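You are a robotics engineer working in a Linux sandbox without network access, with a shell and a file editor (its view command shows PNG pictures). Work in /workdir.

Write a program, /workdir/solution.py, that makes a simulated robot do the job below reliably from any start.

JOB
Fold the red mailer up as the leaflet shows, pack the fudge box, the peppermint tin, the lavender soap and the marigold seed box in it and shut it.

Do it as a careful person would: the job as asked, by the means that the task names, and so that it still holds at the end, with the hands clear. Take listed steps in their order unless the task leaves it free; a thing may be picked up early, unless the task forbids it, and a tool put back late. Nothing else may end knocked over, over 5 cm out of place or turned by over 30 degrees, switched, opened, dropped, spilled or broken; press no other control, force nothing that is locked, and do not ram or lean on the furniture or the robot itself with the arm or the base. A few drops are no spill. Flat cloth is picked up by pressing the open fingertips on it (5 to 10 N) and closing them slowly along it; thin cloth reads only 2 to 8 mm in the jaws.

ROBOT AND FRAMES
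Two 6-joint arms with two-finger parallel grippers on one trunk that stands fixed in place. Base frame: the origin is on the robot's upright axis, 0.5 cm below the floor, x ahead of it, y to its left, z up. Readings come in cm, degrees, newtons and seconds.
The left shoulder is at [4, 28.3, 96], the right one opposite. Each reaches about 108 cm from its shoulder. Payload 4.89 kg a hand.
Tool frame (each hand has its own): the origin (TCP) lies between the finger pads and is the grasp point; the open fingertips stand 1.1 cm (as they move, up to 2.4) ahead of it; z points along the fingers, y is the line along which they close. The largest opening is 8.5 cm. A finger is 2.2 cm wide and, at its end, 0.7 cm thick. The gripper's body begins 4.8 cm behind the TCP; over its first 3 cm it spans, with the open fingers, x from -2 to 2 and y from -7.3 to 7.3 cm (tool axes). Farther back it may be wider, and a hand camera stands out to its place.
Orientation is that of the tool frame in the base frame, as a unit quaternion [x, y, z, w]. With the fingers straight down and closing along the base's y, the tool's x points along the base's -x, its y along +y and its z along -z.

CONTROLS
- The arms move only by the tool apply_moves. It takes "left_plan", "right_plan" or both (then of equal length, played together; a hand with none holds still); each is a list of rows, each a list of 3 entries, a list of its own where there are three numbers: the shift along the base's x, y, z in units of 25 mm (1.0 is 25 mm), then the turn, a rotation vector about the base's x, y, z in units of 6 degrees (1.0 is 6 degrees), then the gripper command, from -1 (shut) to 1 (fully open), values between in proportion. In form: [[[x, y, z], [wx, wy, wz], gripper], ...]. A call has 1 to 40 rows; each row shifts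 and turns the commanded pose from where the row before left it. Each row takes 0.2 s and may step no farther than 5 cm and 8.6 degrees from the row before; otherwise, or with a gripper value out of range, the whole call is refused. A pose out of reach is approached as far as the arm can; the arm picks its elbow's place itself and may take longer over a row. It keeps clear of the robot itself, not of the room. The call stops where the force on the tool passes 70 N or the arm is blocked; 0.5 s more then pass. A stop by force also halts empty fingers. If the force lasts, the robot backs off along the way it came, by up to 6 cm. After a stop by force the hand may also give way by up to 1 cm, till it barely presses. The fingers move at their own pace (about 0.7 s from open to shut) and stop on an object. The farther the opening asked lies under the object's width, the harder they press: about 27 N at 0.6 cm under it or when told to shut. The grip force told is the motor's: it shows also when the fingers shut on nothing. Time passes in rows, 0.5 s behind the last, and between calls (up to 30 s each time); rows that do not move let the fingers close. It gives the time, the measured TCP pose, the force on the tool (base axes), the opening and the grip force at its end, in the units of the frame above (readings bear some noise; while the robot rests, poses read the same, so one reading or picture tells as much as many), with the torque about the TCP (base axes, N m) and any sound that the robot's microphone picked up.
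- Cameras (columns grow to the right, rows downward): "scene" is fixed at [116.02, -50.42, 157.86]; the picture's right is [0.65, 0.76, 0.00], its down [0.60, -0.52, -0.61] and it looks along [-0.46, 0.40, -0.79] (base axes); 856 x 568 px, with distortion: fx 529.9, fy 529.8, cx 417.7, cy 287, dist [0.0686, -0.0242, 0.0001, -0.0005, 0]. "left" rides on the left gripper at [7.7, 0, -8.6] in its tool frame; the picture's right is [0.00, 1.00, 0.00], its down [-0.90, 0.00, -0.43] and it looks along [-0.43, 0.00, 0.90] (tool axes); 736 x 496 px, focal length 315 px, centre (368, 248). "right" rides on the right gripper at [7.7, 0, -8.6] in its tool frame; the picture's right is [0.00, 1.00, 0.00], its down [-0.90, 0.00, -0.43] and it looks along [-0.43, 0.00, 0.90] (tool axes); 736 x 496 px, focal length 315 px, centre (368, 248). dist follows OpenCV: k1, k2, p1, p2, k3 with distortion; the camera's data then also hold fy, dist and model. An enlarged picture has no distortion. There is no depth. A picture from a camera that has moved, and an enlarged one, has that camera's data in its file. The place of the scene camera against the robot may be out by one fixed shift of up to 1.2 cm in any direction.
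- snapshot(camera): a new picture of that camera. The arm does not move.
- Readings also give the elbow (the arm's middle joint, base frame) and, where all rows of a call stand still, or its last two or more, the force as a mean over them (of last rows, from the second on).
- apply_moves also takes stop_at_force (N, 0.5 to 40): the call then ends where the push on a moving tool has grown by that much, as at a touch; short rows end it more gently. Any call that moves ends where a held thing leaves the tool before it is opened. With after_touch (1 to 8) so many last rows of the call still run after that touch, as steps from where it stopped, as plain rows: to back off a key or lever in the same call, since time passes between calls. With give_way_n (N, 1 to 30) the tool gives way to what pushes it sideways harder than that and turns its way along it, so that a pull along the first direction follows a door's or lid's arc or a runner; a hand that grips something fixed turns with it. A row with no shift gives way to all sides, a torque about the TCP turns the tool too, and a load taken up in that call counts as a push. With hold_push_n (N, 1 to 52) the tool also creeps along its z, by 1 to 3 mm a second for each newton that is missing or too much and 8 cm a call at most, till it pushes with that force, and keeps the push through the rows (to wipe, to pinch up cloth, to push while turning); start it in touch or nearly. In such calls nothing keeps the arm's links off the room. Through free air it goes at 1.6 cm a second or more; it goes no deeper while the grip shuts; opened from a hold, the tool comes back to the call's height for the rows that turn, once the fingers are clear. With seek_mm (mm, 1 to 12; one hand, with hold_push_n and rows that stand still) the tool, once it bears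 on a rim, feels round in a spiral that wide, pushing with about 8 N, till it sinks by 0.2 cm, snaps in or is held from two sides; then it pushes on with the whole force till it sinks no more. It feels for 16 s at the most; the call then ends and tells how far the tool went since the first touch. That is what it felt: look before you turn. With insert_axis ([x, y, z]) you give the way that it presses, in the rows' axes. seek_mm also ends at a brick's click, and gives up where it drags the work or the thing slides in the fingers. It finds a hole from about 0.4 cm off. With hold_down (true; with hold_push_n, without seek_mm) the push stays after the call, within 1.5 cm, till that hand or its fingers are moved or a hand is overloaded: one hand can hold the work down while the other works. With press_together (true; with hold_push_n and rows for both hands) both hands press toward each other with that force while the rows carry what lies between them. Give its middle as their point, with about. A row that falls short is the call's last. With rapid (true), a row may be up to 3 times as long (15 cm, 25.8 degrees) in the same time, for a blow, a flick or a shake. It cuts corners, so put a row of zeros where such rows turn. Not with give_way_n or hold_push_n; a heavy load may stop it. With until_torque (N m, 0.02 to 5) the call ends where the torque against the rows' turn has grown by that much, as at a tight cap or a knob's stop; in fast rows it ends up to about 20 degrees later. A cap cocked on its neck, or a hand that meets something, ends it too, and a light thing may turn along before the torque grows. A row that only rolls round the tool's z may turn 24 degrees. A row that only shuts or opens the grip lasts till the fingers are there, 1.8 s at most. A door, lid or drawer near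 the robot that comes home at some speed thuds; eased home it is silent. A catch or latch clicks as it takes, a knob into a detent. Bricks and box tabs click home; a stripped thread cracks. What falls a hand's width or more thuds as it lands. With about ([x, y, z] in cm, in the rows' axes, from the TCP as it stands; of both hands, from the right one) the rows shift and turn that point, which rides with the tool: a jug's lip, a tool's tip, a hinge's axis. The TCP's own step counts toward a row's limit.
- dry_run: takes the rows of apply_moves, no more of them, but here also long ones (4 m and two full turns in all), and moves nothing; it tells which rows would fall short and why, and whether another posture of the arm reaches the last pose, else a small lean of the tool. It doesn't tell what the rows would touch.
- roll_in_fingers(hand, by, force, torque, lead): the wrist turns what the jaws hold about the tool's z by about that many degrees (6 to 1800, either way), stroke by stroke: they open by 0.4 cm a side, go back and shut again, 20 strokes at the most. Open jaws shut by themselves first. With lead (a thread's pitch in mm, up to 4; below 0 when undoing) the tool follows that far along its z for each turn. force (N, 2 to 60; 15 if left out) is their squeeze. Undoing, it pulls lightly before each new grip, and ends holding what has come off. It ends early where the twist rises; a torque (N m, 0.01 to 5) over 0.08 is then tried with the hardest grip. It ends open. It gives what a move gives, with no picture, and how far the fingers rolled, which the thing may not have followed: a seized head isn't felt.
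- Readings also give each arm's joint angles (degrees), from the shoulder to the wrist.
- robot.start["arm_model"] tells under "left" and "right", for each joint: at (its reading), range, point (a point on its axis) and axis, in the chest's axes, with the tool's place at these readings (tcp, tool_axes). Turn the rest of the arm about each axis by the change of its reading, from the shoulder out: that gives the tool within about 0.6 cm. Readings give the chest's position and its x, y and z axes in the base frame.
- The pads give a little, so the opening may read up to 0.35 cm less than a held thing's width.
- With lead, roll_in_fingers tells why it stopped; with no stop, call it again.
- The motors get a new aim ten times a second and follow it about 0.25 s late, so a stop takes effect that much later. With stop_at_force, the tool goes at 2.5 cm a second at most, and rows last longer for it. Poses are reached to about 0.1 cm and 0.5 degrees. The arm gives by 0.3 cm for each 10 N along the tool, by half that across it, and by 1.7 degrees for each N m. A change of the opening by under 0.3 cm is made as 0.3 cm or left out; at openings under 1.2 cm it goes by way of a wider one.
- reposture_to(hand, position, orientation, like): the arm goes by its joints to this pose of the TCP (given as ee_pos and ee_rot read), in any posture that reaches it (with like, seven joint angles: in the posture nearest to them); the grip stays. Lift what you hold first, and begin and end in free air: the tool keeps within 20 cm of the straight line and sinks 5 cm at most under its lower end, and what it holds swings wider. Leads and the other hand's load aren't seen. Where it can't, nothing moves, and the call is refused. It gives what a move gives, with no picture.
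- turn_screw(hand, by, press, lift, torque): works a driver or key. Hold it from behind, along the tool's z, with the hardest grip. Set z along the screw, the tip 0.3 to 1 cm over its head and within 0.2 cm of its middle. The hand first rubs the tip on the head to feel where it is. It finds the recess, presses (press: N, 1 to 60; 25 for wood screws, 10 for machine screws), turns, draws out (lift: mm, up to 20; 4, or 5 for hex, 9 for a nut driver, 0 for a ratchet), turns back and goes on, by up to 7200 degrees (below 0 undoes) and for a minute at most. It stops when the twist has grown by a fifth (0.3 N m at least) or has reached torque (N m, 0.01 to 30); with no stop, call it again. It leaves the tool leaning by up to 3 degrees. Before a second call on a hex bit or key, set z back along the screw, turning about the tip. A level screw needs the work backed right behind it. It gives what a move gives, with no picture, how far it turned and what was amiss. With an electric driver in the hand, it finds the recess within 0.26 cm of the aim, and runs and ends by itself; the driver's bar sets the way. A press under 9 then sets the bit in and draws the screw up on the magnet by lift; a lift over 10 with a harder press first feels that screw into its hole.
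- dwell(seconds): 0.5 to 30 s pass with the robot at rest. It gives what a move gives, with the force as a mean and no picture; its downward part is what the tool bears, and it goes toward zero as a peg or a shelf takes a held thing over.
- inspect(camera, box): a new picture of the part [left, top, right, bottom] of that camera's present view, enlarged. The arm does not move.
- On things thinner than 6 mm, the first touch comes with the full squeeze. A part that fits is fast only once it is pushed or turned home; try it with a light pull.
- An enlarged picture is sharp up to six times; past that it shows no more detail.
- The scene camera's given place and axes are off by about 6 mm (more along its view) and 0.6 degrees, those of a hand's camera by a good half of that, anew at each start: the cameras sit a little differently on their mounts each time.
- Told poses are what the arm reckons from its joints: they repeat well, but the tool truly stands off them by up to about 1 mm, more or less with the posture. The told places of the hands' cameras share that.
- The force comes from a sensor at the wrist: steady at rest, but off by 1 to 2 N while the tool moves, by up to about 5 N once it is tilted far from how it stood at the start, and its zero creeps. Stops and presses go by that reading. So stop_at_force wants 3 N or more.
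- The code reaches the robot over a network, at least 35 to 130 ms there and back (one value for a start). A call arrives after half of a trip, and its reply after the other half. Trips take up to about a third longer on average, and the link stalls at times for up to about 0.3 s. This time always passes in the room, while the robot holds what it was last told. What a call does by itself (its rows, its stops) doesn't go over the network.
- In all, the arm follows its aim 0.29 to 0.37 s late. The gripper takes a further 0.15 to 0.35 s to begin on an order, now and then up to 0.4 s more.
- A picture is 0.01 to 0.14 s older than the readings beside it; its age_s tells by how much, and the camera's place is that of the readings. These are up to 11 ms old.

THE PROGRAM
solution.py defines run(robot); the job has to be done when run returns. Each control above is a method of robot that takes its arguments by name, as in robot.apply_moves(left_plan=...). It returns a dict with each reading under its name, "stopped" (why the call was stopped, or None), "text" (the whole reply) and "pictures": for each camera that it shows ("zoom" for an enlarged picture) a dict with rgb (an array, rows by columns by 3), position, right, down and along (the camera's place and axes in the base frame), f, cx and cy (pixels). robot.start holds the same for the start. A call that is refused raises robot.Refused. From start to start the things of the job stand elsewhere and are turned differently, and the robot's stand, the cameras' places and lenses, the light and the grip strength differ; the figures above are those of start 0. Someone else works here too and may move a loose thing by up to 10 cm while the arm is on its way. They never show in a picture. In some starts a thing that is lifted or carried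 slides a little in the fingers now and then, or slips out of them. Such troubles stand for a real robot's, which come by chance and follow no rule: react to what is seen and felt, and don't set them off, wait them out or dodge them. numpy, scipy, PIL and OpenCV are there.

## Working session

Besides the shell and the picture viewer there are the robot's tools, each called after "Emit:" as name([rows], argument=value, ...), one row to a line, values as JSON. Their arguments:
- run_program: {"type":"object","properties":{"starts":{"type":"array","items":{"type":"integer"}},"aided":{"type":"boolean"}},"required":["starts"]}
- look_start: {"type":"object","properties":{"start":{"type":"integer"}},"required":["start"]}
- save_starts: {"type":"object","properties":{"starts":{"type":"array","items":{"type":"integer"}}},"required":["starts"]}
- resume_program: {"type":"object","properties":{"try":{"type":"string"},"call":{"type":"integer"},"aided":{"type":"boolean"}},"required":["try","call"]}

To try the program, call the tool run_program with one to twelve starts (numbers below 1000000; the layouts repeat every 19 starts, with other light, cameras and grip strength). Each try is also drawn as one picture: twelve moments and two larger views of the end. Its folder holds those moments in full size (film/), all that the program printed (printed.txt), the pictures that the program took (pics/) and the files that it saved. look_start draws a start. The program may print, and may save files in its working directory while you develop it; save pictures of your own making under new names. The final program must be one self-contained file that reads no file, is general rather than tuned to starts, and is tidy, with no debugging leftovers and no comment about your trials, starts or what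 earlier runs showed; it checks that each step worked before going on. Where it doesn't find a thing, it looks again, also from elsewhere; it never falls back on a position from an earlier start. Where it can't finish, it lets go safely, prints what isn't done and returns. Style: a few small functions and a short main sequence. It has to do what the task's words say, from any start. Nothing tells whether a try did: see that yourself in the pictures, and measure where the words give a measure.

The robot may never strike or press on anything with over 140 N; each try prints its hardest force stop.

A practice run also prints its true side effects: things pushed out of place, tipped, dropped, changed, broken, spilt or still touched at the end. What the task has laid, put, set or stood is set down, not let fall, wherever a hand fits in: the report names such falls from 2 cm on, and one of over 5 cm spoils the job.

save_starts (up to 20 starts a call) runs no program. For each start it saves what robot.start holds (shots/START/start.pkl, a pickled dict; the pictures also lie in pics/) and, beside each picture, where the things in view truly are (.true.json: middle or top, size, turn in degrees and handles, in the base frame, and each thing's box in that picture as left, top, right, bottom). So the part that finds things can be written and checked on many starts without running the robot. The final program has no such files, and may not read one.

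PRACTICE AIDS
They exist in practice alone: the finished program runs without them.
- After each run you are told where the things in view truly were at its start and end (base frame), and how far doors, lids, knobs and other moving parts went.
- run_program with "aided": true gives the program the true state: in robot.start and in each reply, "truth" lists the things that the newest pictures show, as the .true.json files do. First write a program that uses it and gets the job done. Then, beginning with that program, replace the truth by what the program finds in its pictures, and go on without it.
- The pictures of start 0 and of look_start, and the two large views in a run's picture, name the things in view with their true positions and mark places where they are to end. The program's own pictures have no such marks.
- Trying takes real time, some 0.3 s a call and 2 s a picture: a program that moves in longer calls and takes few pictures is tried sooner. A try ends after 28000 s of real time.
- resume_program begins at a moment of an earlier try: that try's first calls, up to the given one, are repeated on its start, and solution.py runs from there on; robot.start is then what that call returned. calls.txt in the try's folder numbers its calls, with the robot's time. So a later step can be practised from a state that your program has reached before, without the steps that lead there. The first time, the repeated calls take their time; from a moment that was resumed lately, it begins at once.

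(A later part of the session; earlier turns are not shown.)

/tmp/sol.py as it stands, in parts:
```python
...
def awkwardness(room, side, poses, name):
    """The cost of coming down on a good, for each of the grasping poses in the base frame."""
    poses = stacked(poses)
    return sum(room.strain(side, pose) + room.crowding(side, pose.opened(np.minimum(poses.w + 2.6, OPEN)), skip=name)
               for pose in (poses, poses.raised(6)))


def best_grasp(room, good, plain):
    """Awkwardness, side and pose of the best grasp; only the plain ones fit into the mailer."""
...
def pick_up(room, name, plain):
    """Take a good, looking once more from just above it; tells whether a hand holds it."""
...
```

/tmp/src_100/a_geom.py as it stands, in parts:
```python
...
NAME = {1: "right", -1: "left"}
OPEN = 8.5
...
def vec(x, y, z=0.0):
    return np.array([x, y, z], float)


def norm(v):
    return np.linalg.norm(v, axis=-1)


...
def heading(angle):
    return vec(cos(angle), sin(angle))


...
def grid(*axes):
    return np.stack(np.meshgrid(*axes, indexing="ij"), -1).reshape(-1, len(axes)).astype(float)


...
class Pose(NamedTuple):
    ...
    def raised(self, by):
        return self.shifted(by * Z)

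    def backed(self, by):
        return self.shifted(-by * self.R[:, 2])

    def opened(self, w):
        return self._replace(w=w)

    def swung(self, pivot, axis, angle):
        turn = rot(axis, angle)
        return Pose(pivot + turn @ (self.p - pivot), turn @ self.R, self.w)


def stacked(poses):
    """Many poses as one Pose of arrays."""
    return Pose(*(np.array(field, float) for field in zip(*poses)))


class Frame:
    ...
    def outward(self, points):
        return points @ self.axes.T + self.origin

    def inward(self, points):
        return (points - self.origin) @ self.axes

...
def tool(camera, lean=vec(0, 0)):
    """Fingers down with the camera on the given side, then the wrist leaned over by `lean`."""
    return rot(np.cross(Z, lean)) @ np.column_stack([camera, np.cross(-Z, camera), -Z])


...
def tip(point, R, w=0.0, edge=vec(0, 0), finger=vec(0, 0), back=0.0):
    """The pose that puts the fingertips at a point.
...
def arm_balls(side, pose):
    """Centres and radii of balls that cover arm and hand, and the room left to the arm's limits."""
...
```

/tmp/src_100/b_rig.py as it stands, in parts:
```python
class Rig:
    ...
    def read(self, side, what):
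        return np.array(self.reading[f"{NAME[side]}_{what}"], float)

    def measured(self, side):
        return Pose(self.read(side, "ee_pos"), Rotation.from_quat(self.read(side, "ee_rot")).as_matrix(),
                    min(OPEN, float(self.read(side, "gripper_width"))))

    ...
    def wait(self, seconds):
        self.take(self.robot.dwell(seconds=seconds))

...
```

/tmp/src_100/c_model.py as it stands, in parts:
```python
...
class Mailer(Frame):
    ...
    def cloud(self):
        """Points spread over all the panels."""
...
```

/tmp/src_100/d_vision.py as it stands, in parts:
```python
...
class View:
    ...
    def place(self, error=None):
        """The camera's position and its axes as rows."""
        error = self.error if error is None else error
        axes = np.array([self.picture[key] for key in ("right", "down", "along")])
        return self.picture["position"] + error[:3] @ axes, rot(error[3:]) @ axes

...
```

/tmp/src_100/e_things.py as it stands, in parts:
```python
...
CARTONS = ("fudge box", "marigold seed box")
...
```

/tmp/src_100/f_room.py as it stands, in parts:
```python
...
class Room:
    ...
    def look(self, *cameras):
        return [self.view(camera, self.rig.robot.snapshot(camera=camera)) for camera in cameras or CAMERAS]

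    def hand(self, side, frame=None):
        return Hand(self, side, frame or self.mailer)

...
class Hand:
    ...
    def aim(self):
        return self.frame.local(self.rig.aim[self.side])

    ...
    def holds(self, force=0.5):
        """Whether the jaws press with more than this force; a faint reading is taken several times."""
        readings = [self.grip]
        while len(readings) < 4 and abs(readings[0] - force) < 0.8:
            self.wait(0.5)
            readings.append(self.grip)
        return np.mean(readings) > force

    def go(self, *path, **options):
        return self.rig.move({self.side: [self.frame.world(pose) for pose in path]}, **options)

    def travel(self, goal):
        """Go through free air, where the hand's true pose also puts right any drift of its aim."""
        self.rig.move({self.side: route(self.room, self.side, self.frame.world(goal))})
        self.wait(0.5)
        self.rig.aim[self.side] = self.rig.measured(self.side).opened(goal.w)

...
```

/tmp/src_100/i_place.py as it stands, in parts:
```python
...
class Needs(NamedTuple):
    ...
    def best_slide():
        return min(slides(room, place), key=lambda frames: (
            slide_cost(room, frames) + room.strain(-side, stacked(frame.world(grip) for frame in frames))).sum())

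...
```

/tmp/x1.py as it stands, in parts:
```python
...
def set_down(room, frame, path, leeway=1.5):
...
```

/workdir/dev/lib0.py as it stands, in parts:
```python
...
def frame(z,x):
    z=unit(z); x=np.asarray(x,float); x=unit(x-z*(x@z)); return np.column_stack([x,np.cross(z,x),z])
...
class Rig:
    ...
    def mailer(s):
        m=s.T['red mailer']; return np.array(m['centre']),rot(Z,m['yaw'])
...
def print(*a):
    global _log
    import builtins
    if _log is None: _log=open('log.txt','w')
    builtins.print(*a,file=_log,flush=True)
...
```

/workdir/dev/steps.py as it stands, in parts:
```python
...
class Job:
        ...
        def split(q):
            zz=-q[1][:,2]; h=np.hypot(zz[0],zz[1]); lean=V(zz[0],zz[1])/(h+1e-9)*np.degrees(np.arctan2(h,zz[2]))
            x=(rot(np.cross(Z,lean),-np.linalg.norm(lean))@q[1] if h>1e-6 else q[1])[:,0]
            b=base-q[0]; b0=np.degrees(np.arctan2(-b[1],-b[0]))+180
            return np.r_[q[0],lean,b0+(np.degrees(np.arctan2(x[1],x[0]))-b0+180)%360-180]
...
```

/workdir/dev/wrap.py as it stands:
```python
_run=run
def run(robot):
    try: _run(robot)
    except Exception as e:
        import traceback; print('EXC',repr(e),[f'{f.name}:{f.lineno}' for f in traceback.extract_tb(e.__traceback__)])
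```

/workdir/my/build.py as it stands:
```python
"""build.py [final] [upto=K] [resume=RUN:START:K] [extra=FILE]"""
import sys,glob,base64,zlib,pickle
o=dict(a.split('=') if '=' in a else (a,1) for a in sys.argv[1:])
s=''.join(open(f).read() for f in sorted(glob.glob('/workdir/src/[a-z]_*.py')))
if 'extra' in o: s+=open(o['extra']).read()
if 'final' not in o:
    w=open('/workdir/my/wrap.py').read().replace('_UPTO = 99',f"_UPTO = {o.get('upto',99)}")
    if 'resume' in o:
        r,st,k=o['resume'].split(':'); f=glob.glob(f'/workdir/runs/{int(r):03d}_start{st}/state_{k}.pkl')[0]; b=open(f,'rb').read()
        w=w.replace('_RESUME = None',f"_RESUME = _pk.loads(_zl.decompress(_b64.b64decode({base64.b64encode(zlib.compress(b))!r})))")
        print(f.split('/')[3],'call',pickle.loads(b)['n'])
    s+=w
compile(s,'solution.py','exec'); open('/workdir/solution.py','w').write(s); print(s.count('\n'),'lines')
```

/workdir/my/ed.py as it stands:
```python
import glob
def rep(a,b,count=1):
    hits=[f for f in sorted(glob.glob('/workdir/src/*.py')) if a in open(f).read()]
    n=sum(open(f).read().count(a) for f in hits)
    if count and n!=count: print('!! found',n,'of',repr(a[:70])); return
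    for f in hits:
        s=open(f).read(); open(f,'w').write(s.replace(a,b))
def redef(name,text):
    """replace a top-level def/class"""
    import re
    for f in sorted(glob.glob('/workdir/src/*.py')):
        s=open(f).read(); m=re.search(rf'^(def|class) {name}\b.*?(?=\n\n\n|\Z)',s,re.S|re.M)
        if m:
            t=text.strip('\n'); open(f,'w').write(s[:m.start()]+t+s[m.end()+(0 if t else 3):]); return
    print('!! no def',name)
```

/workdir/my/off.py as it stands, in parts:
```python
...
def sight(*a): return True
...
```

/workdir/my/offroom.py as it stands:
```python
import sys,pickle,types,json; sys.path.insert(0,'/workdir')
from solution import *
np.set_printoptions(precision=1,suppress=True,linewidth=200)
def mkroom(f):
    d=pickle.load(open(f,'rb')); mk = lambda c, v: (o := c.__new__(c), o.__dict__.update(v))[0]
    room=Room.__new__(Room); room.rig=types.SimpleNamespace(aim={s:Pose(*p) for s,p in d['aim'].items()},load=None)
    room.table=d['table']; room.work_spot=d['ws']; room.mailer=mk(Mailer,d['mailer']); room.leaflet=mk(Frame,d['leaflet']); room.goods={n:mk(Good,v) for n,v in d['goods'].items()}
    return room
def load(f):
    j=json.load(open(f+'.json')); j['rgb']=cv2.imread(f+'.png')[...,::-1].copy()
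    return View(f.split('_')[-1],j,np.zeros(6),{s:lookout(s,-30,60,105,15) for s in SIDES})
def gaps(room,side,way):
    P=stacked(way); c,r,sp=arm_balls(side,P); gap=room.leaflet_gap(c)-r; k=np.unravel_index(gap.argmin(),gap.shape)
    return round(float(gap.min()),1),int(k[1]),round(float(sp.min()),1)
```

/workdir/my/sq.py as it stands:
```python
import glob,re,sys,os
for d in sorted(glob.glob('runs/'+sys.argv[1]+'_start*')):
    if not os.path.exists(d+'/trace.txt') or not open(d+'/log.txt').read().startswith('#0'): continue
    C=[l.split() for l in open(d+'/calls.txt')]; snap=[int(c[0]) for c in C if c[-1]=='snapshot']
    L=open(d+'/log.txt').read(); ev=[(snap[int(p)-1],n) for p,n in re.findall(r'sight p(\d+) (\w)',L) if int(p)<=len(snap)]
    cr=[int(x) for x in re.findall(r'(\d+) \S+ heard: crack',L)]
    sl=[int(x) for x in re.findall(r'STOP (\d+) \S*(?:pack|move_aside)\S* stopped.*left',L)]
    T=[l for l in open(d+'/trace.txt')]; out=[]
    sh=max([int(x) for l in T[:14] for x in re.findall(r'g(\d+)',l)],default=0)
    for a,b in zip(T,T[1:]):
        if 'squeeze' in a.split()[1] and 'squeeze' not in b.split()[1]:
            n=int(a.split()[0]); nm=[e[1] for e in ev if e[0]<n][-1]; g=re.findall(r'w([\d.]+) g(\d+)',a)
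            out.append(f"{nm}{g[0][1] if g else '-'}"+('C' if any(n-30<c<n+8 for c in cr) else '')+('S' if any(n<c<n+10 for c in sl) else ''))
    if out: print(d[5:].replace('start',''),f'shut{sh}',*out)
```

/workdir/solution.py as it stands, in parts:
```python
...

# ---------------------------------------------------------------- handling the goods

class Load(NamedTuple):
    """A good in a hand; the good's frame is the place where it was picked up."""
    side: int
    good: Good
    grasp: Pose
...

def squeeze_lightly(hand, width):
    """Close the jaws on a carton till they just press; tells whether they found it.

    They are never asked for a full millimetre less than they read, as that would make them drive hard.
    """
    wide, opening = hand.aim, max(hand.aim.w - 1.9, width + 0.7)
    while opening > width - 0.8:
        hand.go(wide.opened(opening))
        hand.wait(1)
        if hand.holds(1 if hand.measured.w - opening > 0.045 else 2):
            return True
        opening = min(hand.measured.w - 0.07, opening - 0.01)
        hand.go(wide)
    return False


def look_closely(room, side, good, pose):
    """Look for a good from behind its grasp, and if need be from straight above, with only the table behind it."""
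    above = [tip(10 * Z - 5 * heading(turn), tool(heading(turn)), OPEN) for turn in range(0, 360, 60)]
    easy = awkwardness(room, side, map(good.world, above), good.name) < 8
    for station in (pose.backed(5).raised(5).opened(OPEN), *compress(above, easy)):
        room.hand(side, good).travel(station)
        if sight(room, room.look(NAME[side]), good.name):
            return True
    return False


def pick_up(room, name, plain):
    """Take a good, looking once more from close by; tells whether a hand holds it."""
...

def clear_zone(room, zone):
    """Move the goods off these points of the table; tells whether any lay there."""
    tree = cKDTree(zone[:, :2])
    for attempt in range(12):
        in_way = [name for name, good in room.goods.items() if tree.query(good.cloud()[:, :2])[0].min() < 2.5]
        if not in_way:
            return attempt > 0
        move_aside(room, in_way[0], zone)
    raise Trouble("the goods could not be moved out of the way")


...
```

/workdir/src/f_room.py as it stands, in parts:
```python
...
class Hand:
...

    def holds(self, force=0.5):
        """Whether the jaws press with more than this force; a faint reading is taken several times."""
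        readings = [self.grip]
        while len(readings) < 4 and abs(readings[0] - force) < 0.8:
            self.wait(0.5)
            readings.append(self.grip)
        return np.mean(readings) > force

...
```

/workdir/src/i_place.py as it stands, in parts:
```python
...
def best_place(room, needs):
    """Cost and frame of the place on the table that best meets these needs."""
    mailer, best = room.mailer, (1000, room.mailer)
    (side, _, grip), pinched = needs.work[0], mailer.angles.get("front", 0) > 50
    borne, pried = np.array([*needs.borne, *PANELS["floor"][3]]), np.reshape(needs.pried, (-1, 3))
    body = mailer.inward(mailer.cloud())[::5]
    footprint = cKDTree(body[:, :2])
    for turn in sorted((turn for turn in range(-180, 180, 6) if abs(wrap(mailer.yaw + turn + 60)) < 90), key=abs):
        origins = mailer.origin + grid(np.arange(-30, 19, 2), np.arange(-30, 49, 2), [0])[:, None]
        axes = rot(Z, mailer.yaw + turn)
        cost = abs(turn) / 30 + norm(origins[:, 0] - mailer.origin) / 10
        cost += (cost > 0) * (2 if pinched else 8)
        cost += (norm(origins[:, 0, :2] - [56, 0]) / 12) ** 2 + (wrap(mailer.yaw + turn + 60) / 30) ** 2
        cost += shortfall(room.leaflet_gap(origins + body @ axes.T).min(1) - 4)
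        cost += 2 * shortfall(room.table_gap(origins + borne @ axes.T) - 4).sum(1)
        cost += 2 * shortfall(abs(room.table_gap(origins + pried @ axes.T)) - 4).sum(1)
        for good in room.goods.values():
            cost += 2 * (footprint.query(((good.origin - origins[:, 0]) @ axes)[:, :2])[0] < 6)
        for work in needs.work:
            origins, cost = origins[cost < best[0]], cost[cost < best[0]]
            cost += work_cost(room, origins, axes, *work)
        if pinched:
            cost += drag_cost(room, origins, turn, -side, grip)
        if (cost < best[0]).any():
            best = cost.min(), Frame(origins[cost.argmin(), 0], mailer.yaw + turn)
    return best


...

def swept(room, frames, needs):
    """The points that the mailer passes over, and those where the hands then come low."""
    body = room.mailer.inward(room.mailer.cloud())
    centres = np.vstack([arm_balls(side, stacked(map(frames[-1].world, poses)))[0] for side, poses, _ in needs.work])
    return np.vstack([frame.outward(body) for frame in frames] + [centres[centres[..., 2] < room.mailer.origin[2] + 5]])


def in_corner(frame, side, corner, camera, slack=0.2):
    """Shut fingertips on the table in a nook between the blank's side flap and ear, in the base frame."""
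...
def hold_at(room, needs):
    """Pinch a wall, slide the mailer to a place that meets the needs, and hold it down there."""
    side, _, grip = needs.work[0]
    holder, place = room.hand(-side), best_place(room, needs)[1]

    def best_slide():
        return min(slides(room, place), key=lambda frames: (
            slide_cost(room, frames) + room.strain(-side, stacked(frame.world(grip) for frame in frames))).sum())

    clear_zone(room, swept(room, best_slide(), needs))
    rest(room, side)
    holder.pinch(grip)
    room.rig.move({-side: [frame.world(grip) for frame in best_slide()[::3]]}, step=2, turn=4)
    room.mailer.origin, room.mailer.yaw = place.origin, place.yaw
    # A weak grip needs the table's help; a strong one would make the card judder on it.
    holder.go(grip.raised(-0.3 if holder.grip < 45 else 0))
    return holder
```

```bash
cd /workdir; cat > /tmp/e.py <<'E'
import sys; sys.path.insert(0,'my')
from ed import *
redef('squeeze_lightly', '''
def squeeze_lightly(hand, width):
    """Close the jaws on a carton till they just press; tells whether they found it.

    They are never asked for a full millimetre less than they read, as that would make them drive hard.
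    """
    wide, opening, touched = hand.aim, max(hand.aim.w - 1.9, width + 0.7), False
    while opening > width - 0.8:
        hand.go(wide.opened(opening))
        hand.wait(1)
        if hand.holds(1.1):
            return True
        touched = touched or hand.grip > 0.2 and hand.holds()
        opening = opening - 0.005 if touched else min(hand.measured.w - 0.06, opening - 0.01)
        hand.go(wide)
    return False
''')
rep("def holds(self, force=0.5):", "def holds(self, force=0.4):")
redef('look_closely', '''
def look_closely(room, side, good, pose):
    """Look for a good from behind its grasp, and if need be from straight above, with only the table behind it."""
    stations = [pose.backed(5).raised(5).opened(OPEN)]
    stations += [tip(10 * Z - 5 * heading(turn), tool(heading(turn)), OPEN) for turn in range(0, 360, 60)]
    cost = awkwardness(room, side, map(good.world, stations), good.name)
    for station in compress(stations, cost < cost.min() + 8):
        room.hand(side, good).travel(station)
        if sight(room, room.look(NAME[side]), good.name):
            return True
    return False
''')
rep('''def clear_zone(room, zone):
    """Move the goods off these points of the table; tells whether any lay there."""
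    tree = cKDTree(zone[:, :2])
    for attempt in range(12):
        in_way = [name for name, good in room.goods.items() if tree.query(good.cloud()[:, :2])[0].min() < 2.5]
''','''def hemmed_in(room, good):
    """Whether a good lies so close behind the standing lid that the mailer has to make way instead."""
    return room.mailer.angles.get("back", 0) > 50 and norm(room.mailer.outward(BEHIND_LID) - good.origin).min() < 3


def clear_zone(room, zone):
    """Move the goods off these points of the table; tells whether any lay there."""
    tree = cKDTree(zone[:, :2])
    for attempt in range(12):
        in_way = [name for name, good in room.goods.items()
                  if tree.query(good.cloud()[:, :2])[0].min() < 2.5 and not hemmed_in(room, good)]
''')
rep('''handling the goods

''','''handling the goods

BEHIND_LID = grid(range(-12, 13, 2), range(8, 15, 2), [0])


''')
rep("    footprint = cKDTree(body[:, :2])\n", "    footprint = cKDTree(np.vstack([body, BEHIND_LID])[:, :2])\n")
rep('''            cost += 2 * (footprint.query(((good.origin - origins[:, 0]) @ axes)[:, :2])[0] < 6)
''','''            covered = footprint.query(((good.origin - origins[:, 0]) @ axes)[:, :2])[0] < 6
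            cost += covered * (12 if hemmed_in(room, good) else 2)
''')
redef('swept','''
def swept(room, frames, needs):
    """The points that the mailer passes over, those that it then hems in, and those where the hands come low."""
    body = room.mailer.inward(room.mailer.cloud())
    centres = np.vstack([arm_balls(side, stacked(map(frames[-1].world, poses)))[0] for side, poses, _ in needs.work])
    return np.vstack([*(frame.outward(body) for frame in frames), frames[-1].outward(BEHIND_LID),
                      centres[centres[..., 2] < room.mailer.origin[2] + 5]])
''')
rep('''    clear_zone(room, swept(room, best_slide(), needs))
''','''    room.work_spot = place.origin
    clear_zone(room, swept(room, best_slide(), needs))
''')
E
python3 /tmp/e.py; python3 my/build.py final; python3 my/lint.py; grep -n "clear_zone\|hold_at" src/j_fold.py
cat > /tmp/a.py <<'E'
exec(open('/workdir/my/offroom.py').read())
import glob
for k in (1,12):
  out=[]
  for f in sorted(glob.glob(f'runs/100_*/state_{k}.pkl')+glob.glob(f'runs/097_*/state_{k}.pkl')):
    room=mkroom(f)
    for good in room.goods.values():
      for plain in (False,True):
        c,side,pose=best_grasp(room,good,plain)
        if plain and c>8: continue
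        stations = [pose.backed(5).raised(5).opened(OPEN)]+[tip(10 * Z - 5 * heading(turn), tool(heading(turn)), OPEN) for turn in range(0, 360, 60)]
        cost = awkwardness(room, side, map(good.world, stations), good.name)
        if cost[0]>4: print(k,f.split('/')[1],good.name[:5],plain,round(c),cost.round())
E
python3 /tmp/a.py
```

```text
1903 lines
unused {'run', '_'}
undefined set()
long solve_arm 25
long die_cut 26
long find_edges 27
long best_place 26
62:    hand, holder = hold_at(room, back_needs(s)), room.hand(-s)
80:    holder = hold_at(room, Needs([work(s, front_grip(-s), *strokes)]))
87:    holder = hold_at(room, Needs([work(s, front_grip(-s), raise_side)], pried=(vec(23 * s, 0),)))
99:    holder = hold_at(room, Needs([work(s, grip, *strokes, roll_side, seat_tabs)]))
120:    holder = hold_at(room, Needs([work(s, side_grip(-s), fold_wing)]))
131:        hold_at(room, needs).unpinch()
```

```bash
cd /workdir; (python3 my/sq.py '097'; python3 my/sq.py 100) | cut -d' ' -f1,2 | tr '\n' ';'; cat > /tmp/x2.py <<'E'

def _probe(room):
    for name in CARTONS:
        out = []
        for k in range(6):
            if not pick_up(room, name, False):
                out.append("-"); continue
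            side, good, pose = room.rig.load
            hand = room.hand(side, good)
            g = []
            for _ in range(3): hand.wait(0.5); g.append(float(hand.grip))
            txt = f"{100 * (hand.measured.w - hand.aim.w):.0f}/{np.mean(g):.1f}"
            tilted = pose.swung(vec(0, 0), X, 10 * (-1) ** k).raised(0.35)
            ok = set_down(room, good, [tilted.raised(5), tilted])
            out.append(txt + ("" if ok else "L"))
        print(name[0], *out)
    raise SystemError

_st = stages
def stages():
    for k, s in enumerate(_st()):
        yield (s[0], _probe, {}) if k == 1 else s
E
python3 my/build.py extra=/tmp/x2.py
```

```text
097_203 shut64;097_206 shut74;097_210 shut49;097_230 shut65;097_231 shut40;097_233 shut39;097_234 shut37;097_235 shut42;097_236 shut22;097_238 shut18;097_239 shut58;097_240 shut57;100_243 shut72;100_246 shut26;100_256 shut55;100_259 shut81;100_261 shut61;100_262 shut39;100_265 shut24;100_268 shut81;100_269 shut72;100_272 shut22;100_275 shut17;100_278 shut23;2024 lines
```

Emit:
run_program(starts=[272,275,238,259,206,231], aided=true)

```text
start 272: the program ran to its end; ended at 1766 s after 1171 calls; force stops 0; side effects: none; picture: runs/108_start272/film.png
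truly, at the start (base frame, cm): red mailer middle [70.0, -5.0, 75.1], turned -19.0 degrees; fudge box middle [45.5, 1.7, 75.9], turned 76.0 degrees; red mailer inside top [70.1, -4.7, 75.2], turned -19.0 degrees; peppermint tin middle [39.9, -15.2, 75.8], turned -154.0 degrees; lavender soap middle [97.3, -1.5, 76.0], turned -21.0 degrees; marigold seed box middle [94.3, 13.2, 75.9], turned 13.0 degrees; mailer leaflet middle [72.7, 34.2, 88.2], turned 4.0 degrees; red mailer left lid wing middle [65.6, 14.9, 75.1], turned to 0.0 degrees (shut 90.0, open 0.0); red mailer left back ear middle [61.9, 6.8, 75.1], turned to 0.0 degrees (shut 90.0, open 0.0); red mailer front wall middle [67.2, -13.3, 75.1], turned to 0.0 degrees (shut 90.0, open 0.0); red mailer left inner wall middle [51.6, 1.2, 75.1], turned to 0.0 degrees (shut 90.0, open 0.0); red mailer left wall top middle [54.8, 0.1, 75.1], turned to 0.0 degrees (shut 90.0, open 0.0); red mailer lid middle [75.6, 11.5, 75.1], turned to -0.0 degrees (shut 90.0, open 0.0); red mailer tuck flap middle [78.2, 19.3, 75.1], turned to -0.0 degrees (shut 90.0, open 0.0); red mailer right front ear middle [78.1, -16.9, 75.1], turned to -0.0 degrees (shut 90.0, open 0.0); red mailer left outer wall middle [58.1, -1.0, 75.1], turned to -0.0 degrees (shut 90.0, open 0.0)
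truly, at the end (base frame, cm): red mailer middle [70.5, -5.1, 75.1], turned -18.0 degrees; fudge box middle [44.9, 1.9, 75.9], turned 78.0 degrees; red mailer inside top [70.6, -4.7, 75.2], turned -18.0 degrees; peppermint tin middle [39.9, -15.2, 75.8], turned -154.0 degrees; lavender soap middle [97.3, -1.5, 76.0], turned -21.0 degrees; marigold seed box middle [95.0, 11.7, 75.9], turned 20.0 degrees; red mailer right lid wing middle [85.9, 8.2, 75.1], turned to 0.0 degrees (shut 90.0, open 0.0); red mailer right back ear middle [84.1, -0.4, 75.1], turned to 0.0 degrees (shut 90.0, open 0.0); red mailer tuck flap middle [78.5, 19.4, 75.1], turned to 0.0 degrees (shut 90.0, open 0.0); red mailer lid middle [75.9, 11.5, 75.1], turned to 0.0 degrees (shut 90.0, open 0.0); red mailer back wall middle [73.2, 3.3, 75.1], turned to -0.0 degrees (shut 90.0, open 0.0); red mailer right wall top middle [85.7, -10.1, 75.1], turned to 0.0 degrees (shut 90.0, open 0.0); red mailer right inner wall middle [88.9, -11.1, 75.1], turned to 0.0 degrees (shut 90.0, open 0.0); red mailer right outer wall middle [82.3, -9.0, 75.1], turned to -0.0 degrees (shut 90.0, open 0.0); red mailer left lid wing middle [65.9, 14.8, 75.1], turned to 0.0 degrees (shut 90.0, open 0.0); mailer leaflet middle [72.7, 34.2, 88.2], turned 4.0 degrees
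truly, parts that move: red mailer left lid wing turns from 90 (shut) to 0 (open) degrees: 0 at the start, 0 to 0 on the way, 0 at the end; red mailer left back ear turns from 90 (shut) to 0 (open) degrees: 0 at the start, 0 to 0 on the way, 0 at the end; red mailer front wall turns from 90 (shut) to 0 (open) degrees: 0 at the start, 0 to 0 on the way, -0 at the end; red mailer left inner wall turns from 90 (shut) to 0 (open) degrees: 0 at the start, 0 to 0 on the way, -0 at the end; red mailer left wall top turns from 90 (shut) to 0 (open) degrees: 0 at the start, 0 to 0 on the way, -0 at the end; red mailer lid turns from 90 (shut) to 0 (open) degrees: -0 at the start, -0 to -0 on the way, 0 at the end; red mailer tuck flap turns from 90 (shut) to 0 (open) degrees: -0 at the start, -0 to -0 on the way, 0 at the end; red mailer right front ear turns from 90 (shut) to 0 (open) degrees: -0 at the start, -0 to -0 on the way, 0 at the end
f 3/1.2 3/1.0 4/1.2 1/0.9 2/0.9 -0/0.6
m 2/1.3 2/1.5 3/1.4 -1/1.1 3/1.6 2/1.3

start 275: the program ran to its end; ended at 1430 s after 920 calls; force stops 0; side effects: none; picture: runs/108_start275/film.png
truly, at the start (base frame, cm): red mailer middle [70.5, -40.2, 74.7], turned -123.0 degrees; fudge box middle [79.7, 3.7, 75.6], turned 54.0 degrees; red mailer inside top [70.8, -40.4, 74.8], turned -123.0 degrees; peppermint tin middle [75.8, -5.4, 75.5], turned -6.0 degrees; lavender soap middle [73.3, -66.4, 75.5], turned -54.0 degrees; marigold seed box middle [71.6, -81.5, 75.4], turned -171.0 degrees; red mailer right front ear middle [56.9, -45.1, 74.7], turned to -0.0 degrees (shut 90.0, open 0.0); red mailer right inner wall middle [59.8, -56.4, 74.7], turned to 0.0 degrees (shut 90.0, open 0.0); red mailer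 right wall top middle [61.7, -53.6, 74.7], turned to 0.0 degrees (shut 90.0, open 0.0); red mailer right outer wall middle [63.6, -50.7, 74.7], turned to -0.0 degrees (shut 90.0, open 0.0); red mailer front wall middle [63.1, -35.4, 74.7], turned to 0.0 degrees (shut 90.0, open 0.0); red mailer right back ear middle [71.4, -54.6, 74.7], turned to 0.0 degrees (shut 90.0, open 0.0); red mailer left front ear middle [69.5, -25.9, 74.7], turned to -0.0 degrees (shut 90.0, open 0.0); red mailer back wall middle [77.8, -45.1, 74.7], turned to -0.0 degrees (shut 90.0, open 0.0); red mailer right lid wing middle [79.3, -58.6, 74.7], turned to 0.0 degrees (shut 90.0, open 0.0)
truly, at the end (base frame, cm): red mailer middle [70.5, -40.2, 74.7], turned -123.0 degrees; fudge box middle [81.0, 2.8, 75.6], turned 52.0 degrees; red mailer inside top [70.8, -40.4, 74.8], turned -123.0 degrees; peppermint tin middle [75.8, -5.4, 75.5], turned -6.0 degrees; lavender soap middle [73.3, -66.4, 75.5], turned -54.0 degrees; marigold seed box middle [71.1, -80.0, 75.4], turned -170.0 degrees; green cup lid middle [67.0, -93.5, 75.2], turned -93.0 degrees; fine blue sponge middle [76.9, -94.0, 75.7], turned -93.0 degrees; ceramic filter ring middle [86.9, -94.6, 75.7], turned -93.0 degrees; green media cup middle [66.4, -102.5, 76.2], turned -93.0 degrees; red mailer right lid wing middle [79.3, -58.6, 74.7], turned to 0.0 degrees (shut 90.0, open 0.0); black end cap middle [76.4, -103.0, 75.4], turned 87.0 degrees; red mailer right back ear middle [71.4, -54.6, 74.7], turned to -0.0 degrees (shut 90.0, open 0.0); red mailer right inner wall middle [59.8, -56.4, 74.7], turned to 0.0 degrees (shut 90.0, open 0.0); red mailer right wall top middle [61.7, -53.6, 74.7], turned to 0.0 degrees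 (shut 90.0, open 0.0); coarse black sponge middle [86.4, -103.6, 76.4], turned -93.0 degrees
truly, parts that move: red mailer right front ear turns from 90 (shut) to 0 (open) degrees: -0 at the start, -0 to -0 on the way, -0 at the end; red mailer right inner wall turns from 90 (shut) to 0 (open) degrees: 0 at the start, 0 to 0 on the way, 0 at the end; red mailer right wall top turns from 90 (shut) to 0 (open) degrees: 0 at the start, 0 to 0 on the way, 0 at the end; red mailer right outer wall turns from 90 (shut) to 0 (open) degrees: -0 at the start, -0 to -0 on the way, -0 at the end; red mailer front wall turns from 90 (shut) to 0 (open) degrees: 0 at the start, 0 to 0 on the way, -0 at the end; red mailer right back ear turns from 90 (shut) to 0 (open) degrees: 0 at the start, 0 to 0 on the way, -0 at the end; red mailer left front ear turns from 90 (shut) to 0 (open) degrees: -0 at the start, -0 to -0 on the way, -0 at the end; red mailer back wall turns from 90 (shut) to 0 (open) degrees: -0 at the start, -0 to -0 on the way, -0 at the end
f 3/1.1 3/1.2 3/1.4 2/1.1 3/1.4 3/1.5
m 6/1.3 4/1.2 4/1.3 -0/0.6 6/1.3 6/1.5

start 238: the program ran to its end; ended at 1934 s after 1351 calls; force stops 0; side effects: none; picture: runs/108_start238/film.png
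truly, at the start (base frame, cm): red mailer middle [72.3, 3.9, 74.3], turned 18.0 degrees; fudge box middle [39.7, -0.9, 75.2], turned -174.0 degrees; red mailer inside top [72.1, 4.3, 74.5], turned 18.0 degrees; peppermint tin middle [48.1, -7.7, 75.1], turned 82.0 degrees; lavender soap middle [89.6, -4.7, 75.2], turned -150.0 degrees; marigold seed box middle [101.8, 13.1, 75.1], turned 48.0 degrees; mailer leaflet middle [65.7, 44.1, 87.5], turned 2.0 degrees; red mailer tuck flap middle [64.2, 28.3, 74.3], turned to -0.0 degrees (shut 90.0, open 0.0); red mailer lid middle [66.8, 20.4, 74.3], turned to -0.0 degrees (shut 90.0, open 0.0); red mailer left lid wing middle [56.8, 17.2, 74.3], turned to 0.0 degrees (shut 90.0, open 0.0); red mailer right lid wing middle [76.8, 23.8, 74.3], turned to 0.0 degrees (shut 90.0, open 0.0); red mailer back wall middle [69.5, 12.3, 74.3], turned to -0.0 degrees (shut 90.0, open 0.0); red mailer left back ear middle [58.6, 8.5, 74.3], turned to 0.0 degrees (shut 90.0, open 0.0); red mailer right back ear middle [80.5, 15.7, 74.3], turned to 0.0 degrees (shut 90.0, open 0.0); red mailer left outer wall middle [60.4, -0.1, 74.3], turned to -0.0 degrees (shut 90.0, open 0.0); red mailer left front ear middle [64.1, -8.0, 74.3], turned to -0.0 degrees (shut 90.0, open 0.0)
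truly, at the end (base frame, cm): red mailer middle [72.3, 3.9, 74.3], turned 18.0 degrees; fudge box middle [39.3, 0.1, 75.2], turned -172.0 degrees; red mailer inside top [72.1, 4.3, 74.5], turned 18.0 degrees; peppermint tin middle [48.1, -7.7, 75.1], turned 82.0 degrees; lavender soap middle [89.6, -4.7, 75.2], turned -150.0 degrees; marigold seed box middle [101.7, 12.2, 75.1], turned 52.0 degrees; red mailer right inner wall middle [90.7, 10.0, 74.3], turned to -0.0 degrees (shut 90.0, open 0.0); red mailer right wall top middle [87.4, 8.9, 74.3], turned to -0.0 degrees (shut 90.0, open 0.0); red mailer right outer wall middle [84.1, 7.8, 74.3], turned to -0.0 degrees (shut 90.0, open 0.0); red mailer right back ear middle [80.5, 15.7, 74.4], turned to 0.0 degrees (shut 90.0, open 0.0); red mailer right front ear middle [85.9, -0.7, 74.4], turned to 0.0 degrees (shut 90.0, open 0.0); fine blue sponge middle [125.5, 12.5, 75.5], turned 2.0 degrees; red mailer right lid wing middle [76.8, 23.8, 74.4], turned to 0.0 degrees (shut 90.0, open 0.0); ceramic filter ring middle [125.2, 22.5, 75.5], turned 2.0 degrees; green cup lid middle [125.8, 2.5, 74.9], turned 2.0 degrees; red mailer back wall middle [69.5, 12.3, 74.3], turned to -0.0 degrees (shut 90.0, open 0.0)
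truly, parts that move: red mailer tuck flap turns from 90 (shut) to 0 (open) degrees: -0 at the start, -0 to -0 on the way, -0 at the end; red mailer lid turns from 90 (shut) to 0 (open) degrees: -0 at the start, -0 to -0 on the way, 0 at the end; red mailer left lid wing turns from 90 (shut) to 0 (open) degrees: 0 at the start, 0 to 0 on the way, 0 at the end; red mailer right lid wing turns from 90 (shut) to 0 (open) degrees: 0 at the start, 0 to 0 on the way, 0 at the end; red mailer back wall turns from 90 (shut) to 0 (open) degrees: -0 at the start, -0 to -0 on the way, -0 at the end; red mailer left back ear turns from 90 (shut) to 0 (open) degrees: 0 at the start, 0 to 0 on the way, 0 at the end; red mailer right back ear turns from 90 (shut) to 0 (open) degrees: 0 at the start, 0 to 0 on the way, 0 at the end; red mailer left outer wall turns from 90 (shut) to 0 (open) degrees: -0 at the start, -0 to -0 on the way, 0 at the end
f 3/1.3 2/1.3 2/1.1 3/1.1 4/1.4 1/1.1
m 5/1.5 6/2.2 3/1.3 5/1.2 6/2.2 6/1.5

start 259: the program ran to its end; ended at 1369 s after 977 calls; force stops 0; side effects: none; picture: runs/108_start259/film.png
truly, at the start (base frame, cm): red mailer middle [64.2, -28.5, 74.2], turned 15.0 degrees; fudge box middle [44.6, -4.8, 75.0], turned -112.0 degrees; red mailer inside top [64.0, -28.1, 74.4], turned 15.0 degrees; peppermint tin middle [32.0, -23.0, 75.0], turned -24.0 degrees; lavender soap middle [94.2, -35.1, 75.1], turned 33.0 degrees; marigold seed box middle [103.3, -9.2, 74.9], turned -49.0 degrees; red mailer left front ear middle [55.3, -39.8, 74.2], turned to -0.0 degrees (shut 90.0, open 0.0); mailer leaflet middle [67.0, 15.2, 87.3], turned -5.0 degrees; red mailer left wall top middle [48.7, -32.6, 74.2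], turned to 0.0 degrees (shut 90.0, open 0.0); red mailer left inner wall middle [45.4, -33.5, 74.2], turned to 0.0 degrees (shut 90.0, open 0.0); red mailer left outer wall middle [52.1, -31.7, 74.2], turned to -0.0 degrees (shut 90.0, open 0.0); red mailer front wall middle [66.4, -37.0, 74.2], turned to 0.0 degrees (shut 90.0, open 0.0); red mailer tuck flap middle [57.5, -3.6, 74.2], turned to -0.0 degrees (shut 90.0, open 0.0); red mailer left back ear middle [50.8, -23.1, 74.2], turned to 0.0 degrees (shut 90.0, open 0.0); red mailer lid middle [59.6, -11.6, 74.2], turned to -0.0 degrees (shut 90.0, open 0.0); red mailer right lid wing middle [69.8, -8.9, 74.2], turned to 0.0 degrees (shut 90.0, open 0.0)
truly, at the end (base frame, cm): red mailer middle [64.2, -28.5, 74.2], turned 15.0 degrees; fudge box middle [44.9, -5.0, 75.0], turned -113.0 degrees; red mailer inside top [64.1, -28.1, 74.4], turned 15.0 degrees; peppermint tin middle [32.0, -23.0, 75.0], turned -24.0 degrees; lavender soap middle [94.2, -35.1, 75.1], turned 33.0 degrees; marigold seed box middle [103.1, -9.3, 74.9], turned -51.0 degrees; ceramic filter ring middle [124.4, -14.2, 75.4], turned -6.0 degrees; red mailer right inner wall middle [82.9, -23.5, 74.2], turned to -0.0 degrees (shut 90.0, open 0.0); fine blue sponge middle [123.4, -24.2, 75.3], turned -6.0 degrees; red mailer right wall top middle [79.6, -24.4, 74.2], turned to -0.0 degrees (shut 90.0, open 0.0); red mailer right back ear middle [73.0, -17.1, 74.2], turned to 0.0 degrees (shut 90.0, open 0.0); red mailer right outer wall middle [76.2, -25.3, 74.2], turned to 0.0 degrees (shut 90.0, open 0.0); coarse black sponge middle [133.3, -15.1, 75.9], turned -6.0 degrees; red mailer right lid wing middle [69.8, -8.9, 74.2], turned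 to 0.0 degrees (shut 90.0, open 0.0); black end cap middle [132.3, -25.1, 74.9], turned 174.0 degrees; red mailer right front ear middle [77.5, -33.9, 74.2], turned to 0.0 degrees (shut 90.0, open 0.0)
truly, parts that move: red mailer left front ear turns from 90 (shut) to 0 (open) degrees: -0 at the start, -0 to -0 on the way, 0 at the end; red mailer left wall top turns from 90 (shut) to 0 (open) degrees: 0 at the start, 0 to 0 on the way, -0 at the end; red mailer left inner wall turns from 90 (shut) to 0 (open) degrees: 0 at the start, 0 to 0 on the way, -0 at the end; red mailer left outer wall turns from 90 (shut) to 0 (open) degrees: -0 at the start, -0 to -0 on the way, 0 at the end; red mailer front wall turns from 90 (shut) to 0 (open) degrees: 0 at the start, 0 to 0 on the way, 0 at the end; red mailer tuck flap turns from 90 (shut) to 0 (open) degrees: -0 at the start, -0 to -0 on the way, -0 at the end; red mailer left back ear turns from 90 (shut) to 0 (open) degrees: 0 at the start, 0 to 0 on the way, 0 at the end; red mailer lid turns from 90 (shut) to 0 (open) degrees: -0 at the start, -0 to -0 on the way, 0 at the end
f 5/4.7 3/3.1 2/3.1 6/5.1 6/4.9 3/3.5
m 3/4.0 2/3.2 2/3.2 6/4.0 7/4.1 2/3.3

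start 206: the program ran to its end; ended at 994 s after 671 calls; force stops 0; side effects: none; picture: runs/108_start206/film.png
truly, at the start (base frame, cm): red mailer middle [65.3, -7.8, 74.0], turned 2.0 degrees; fudge box middle [36.1, -20.1, 74.8], turned -16.0 degrees; red mailer inside top [65.3, -7.4, 74.1], turned 2.0 degrees; peppermint tin middle [43.9, 4.2, 74.7], turned 127.0 degrees; lavender soap middle [105.0, -12.7, 74.8], turned -98.0 degrees; marigold seed box middle [93.5, -3.8, 74.8], turned -144.0 degrees; mailer leaflet middle [69.7, 32.5, 87.1], turned -2.0 degrees; red mailer front wall middle [65.7, -16.6, 74.0], turned to 0.0 degrees (shut 90.0, open 0.0); red mailer left front ear middle [54.2, -17.0, 74.0], turned to -0.0 degrees (shut 90.0, open 0.0); red mailer left lid wing middle [54.0, 9.2, 74.0], turned to 0.0 degrees (shut 90.0, open 0.0); red mailer tuck flap middle [64.2, 17.9, 74.0], turned to -0.0 degrees (shut 90.0, open 0.0); red mailer lid middle [64.6, 9.6, 74.0], turned to -0.0 degrees (shut 90.0, open 0.0); red mailer right front ear middle [77.1, -16.0, 74.0], turned to -0.0 degrees (shut 90.0, open 0.0); red mailer left back ear middle [53.4, 0.3, 74.0], turned to 0.0 degrees (shut 90.0, open 0.0); red mailer back wall middle [64.9, 1.0, 74.0], turned to -0.0 degrees (shut 90.0, open 0.0); red mailer right lid wing middle [75.1, 10.1, 74.0], turned to 0.0 degrees (shut 90.0, open 0.0)
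truly, at the end (base frame, cm): red mailer middle [65.3, -7.8, 74.0], turned 2.0 degrees; fudge box middle [35.6, -21.3, 74.8], turned -21.0 degrees; red mailer inside top [65.3, -7.4, 74.1], turned 2.0 degrees; peppermint tin middle [43.9, 4.2, 74.7], turned 127.0 degrees; lavender soap middle [105.0, -12.7, 74.8], turned -98.0 degrees; marigold seed box middle [93.0, -2.8, 74.8], turned -145.0 degrees; red mailer right inner wall middle [84.7, -7.0, 74.0], turned to 0.0 degrees (shut 90.0, open 0.0); red mailer right wall top middle [81.3, -7.2, 74.0], turned to 0.0 degrees (shut 90.0, open 0.0); red mailer right outer wall middle [77.8, -7.3, 74.0], turned to -0.0 degrees (shut 90.0, open 0.0); red mailer right back ear middle [76.4, 1.3, 74.0], turned to 0.0 degrees (shut 90.0, open 0.0); red mailer right front ear middle [77.1, -16.0, 74.0], turned to -0.0 degrees (shut 90.0, open 0.0); red mailer right lid wing middle [75.1, 10.1, 74.0], turned to 0.0 degrees (shut 90.0, open 0.0); red mailer back wall middle [64.9, 1.0, 74.0], turned to -0.0 degrees (shut 90.0, open 0.0); red mailer front wall middle [65.7, -16.6, 74.0], turned to 0.0 degrees (shut 90.0, open 0.0); red mailer lid middle [64.6, 9.6, 74.0], turned to 0.0 degrees (shut 90.0, open 0.0); fine blue sponge middle [124.4, -0.8, 75.1], turned 0.0 degrees
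truly, parts that move: red mailer front wall turns from 90 (shut) to 0 (open) degrees: 0 at the start, 0 to 0 on the way, 0 at the end; red mailer left front ear turns from 90 (shut) to 0 (open) degrees: -0 at the start, -0 to -0 on the way, -0 at the end; red mailer left lid wing turns from 90 (shut) to 0 (open) degrees: 0 at the start, 0 to 0 on the way, 0 at the end; red mailer tuck flap turns from 90 (shut) to 0 (open) degrees: -0 at the start, -0 to -0 on the way, -0 at the end; red mailer lid turns from 90 (shut) to 0 (open) degrees: -0 at the start, -0 to -0 on the way, 0 at the end; red mailer right front ear turns from 90 (shut) to 0 (open) degrees: -0 at the start, -0 to -0 on the way, -0 at the end; red mailer left back ear turns from 90 (shut) to 0 (open) degrees: 0 at the start, 0 to 0 on the way, 0 at the end; red mailer back wall turns from 90 (shut) to 0 (open) degrees: -0 at the start, -0 to -0 on the way, -0 at the end
f -2/1.7 -2/1.5 -2/1.2 -3/1.3 -2/1.5 -2/1.6
m 3/1.5 3/1.7 3/1.7 3/1.1 3/1.3 3/1.9

start 231: the program ran to its end; ended at 1269 s after 860 calls; force stops 0; side effects: none; picture: runs/108_start231/film.png
truly, at the start (base frame, cm): red mailer middle [69.7, -4.1, 73.7], turned -1.0 degrees; fudge box middle [33.9, -8.0, 74.6], turned -54.0 degrees; red mailer inside top [69.7, -3.7, 73.9], turned -1.0 degrees; peppermint tin middle [49.2, 14.8, 74.5], turned -118.0 degrees; lavender soap middle [89.2, -14.9, 74.6], turned -79.0 degrees; marigold seed box middle [101.6, 2.8, 74.4], turned -19.0 degrees; red mailer left lid wing middle [59.5, 13.6, 73.7], turned to 0.0 degrees (shut 90.0, open 0.0); red mailer lid middle [70.0, 13.4, 73.7], turned to -0.0 degrees (shut 90.0, open 0.0); red mailer tuck flap middle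 [70.1, 21.6, 73.7], turned to -0.0 degrees (shut 90.0, open 0.0); red mailer left back ear middle [58.3, 4.8, 73.7], turned to 0.0 degrees (shut 90.0, open 0.0); red mailer back wall middle [69.8, 4.7, 73.7], turned to -0.0 degrees (shut 90.0, open 0.0); mailer leaflet middle [79.2, 35.0, 86.9], turned -4.0 degrees; red mailer left outer wall middle [57.2, -3.8, 73.7], turned to -0.0 degrees (shut 90.0, open 0.0); red mailer right lid wing middle [80.5, 13.2, 73.7], turned to 0.0 degrees (shut 90.0, open 0.0); red mailer left wall top middle [53.7, -3.8, 73.7], turned to 0.0 degrees (shut 90.0, open 0.0); red mailer left inner wall middle [50.3, -3.7, 73.7], turned to 0.0 degrees (shut 90.0, open 0.0)
truly, at the end (base frame, cm): red mailer middle [69.7, -4.1, 73.7], turned -1.0 degrees; fudge box middle [33.9, -8.2, 74.6], turned -52.0 degrees; red mailer inside top [69.7, -3.7, 73.9], turned -1.0 degrees; peppermint tin middle [49.2, 14.8, 74.5], turned -118.0 degrees; lavender soap middle [89.2, -14.9, 74.6], turned -79.0 degrees; marigold seed box middle [101.6, 2.2, 74.4], turned -16.0 degrees; red mailer right inner wall middle [89.1, -4.4, 73.7], turned to -0.0 degrees (shut 90.0, open 0.0); red mailer right wall top middle [85.7, -4.4, 73.7], turned to -0.0 degrees (shut 90.0, open 0.0); red mailer right back ear middle [81.4, 4.4, 73.7], turned to 0.0 degrees (shut 90.0, open 0.0); red mailer right outer wall middle [82.2, -4.3, 73.7], turned to 0.0 degrees (shut 90.0, open 0.0); red mailer right lid wing middle [80.6, 13.2, 73.7], turned to 0.0 degrees (shut 90.0, open 0.0); red mailer right front ear middle [81.0, -12.9, 73.7], turned to 0.0 degrees (shut 90.0, open 0.0); red mailer back wall middle [69.9, 4.8, 73.7], turned to -0.0 degrees (shut 90.0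, open 0.0); fine blue sponge middle [126.8, -1.8, 74.8], turned -4.0 degrees; ceramic filter ring middle [127.6, 8.2, 74.8], turned -4.0 degrees; red mailer lid middle [70.0, 13.4, 73.7], turned to 0.0 degrees (shut 90.0, open 0.0)
truly, parts that move: red mailer left lid wing turns from 90 (shut) to 0 (open) degrees: 0 at the start, 0 to 0 on the way, 0 at the end; red mailer lid turns from 90 (shut) to 0 (open) degrees: -0 at the start, -0 to -0 on the way, 0 at the end; red mailer tuck flap turns from 90 (shut) to 0 (open) degrees: -0 at the start, -0 to -0 on the way, -0 at the end; red mailer left back ear turns from 90 (shut) to 0 (open) degrees: 0 at the start, 0 to 0 on the way, 0 at the end; red mailer back wall turns from 90 (shut) to 0 (open) degrees: -0 at the start, -0 to -0 on the way, -0 at the end; red mailer left outer wall turns from 90 (shut) to 0 (open) degrees: -0 at the start, -0 to -0 on the way, 0 at the end; red mailer right lid wing turns from 90 (shut) to 0 (open) degrees: 0 at the start, 0 to 0 on the way, 0 at the end; red mailer left wall top turns from 90 (shut) to 0 (open) degrees: 0 at the start, 0 to 0 on the way, -0 at the end
f 3/1.5 3/1.9 3/1.9 3/1.6 3/2.1 3/1.7
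m 4/2.5 -0/1.2 6/2.2 6/2.3 1/2.4 1/2.2
```

```bash
cd /workdir; grep -n "hand.holds(1.1" src/*.py; python3 - <<'E'
import sys; sys.path.insert(0,'my')
from ed import *
rep("if hand.holds(1.1):", "if hand.holds(1.1 if hand.measured.w - opening > 0.025 else 2):")
E
grep -n "hand.holds(1.1\|BEHIND_LID\|hemmed_in" src/*.py | cut -c1-150; python3 my/build.py final; python3 my/lint.py; rm -rf /tmp/src_109; cp -r src /tmp/src_109; python3 my/build.py
```

```text
src/h_goods.py:88:        if hand.holds(1.1):
src/h_goods.py:3:BEHIND_LID = grid(range(-12, 13, 2), range(8, 15, 2), [0])
src/h_goods.py:88:        if hand.holds(1.1 if hand.measured.w - opening > 0.025 else 2):
src/h_goods.py:186:def hemmed_in(room, good):
src/h_goods.py:188:    return room.mailer.angles.get("back", 0) > 50 and norm(room.mailer.outward(BEHIND_LID) - good.origin).min() < 3
src/h_goods.py:196:                  if tree.query(good.cloud()[:, :2])[0].min() < 2.5 and not hemmed_in(room, good)]
src/i_place.py:103:    footprint = cKDTree(np.vstack([body, BEHIND_LID])[:, :2])
src/i_place.py:115:            cost += covered * (12 if hemmed_in(room, good) else 2)
src/i_place.py:151:    return np.vstack([*(frame.outward(body) for frame in frames), frames[-1].outward(BEHIND_LID),
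1903 lines
unused {'run', '_'}
undefined set()
long solve_arm 25
long die_cut 26
long find_edges 27
long best_place 26
2002 lines
```

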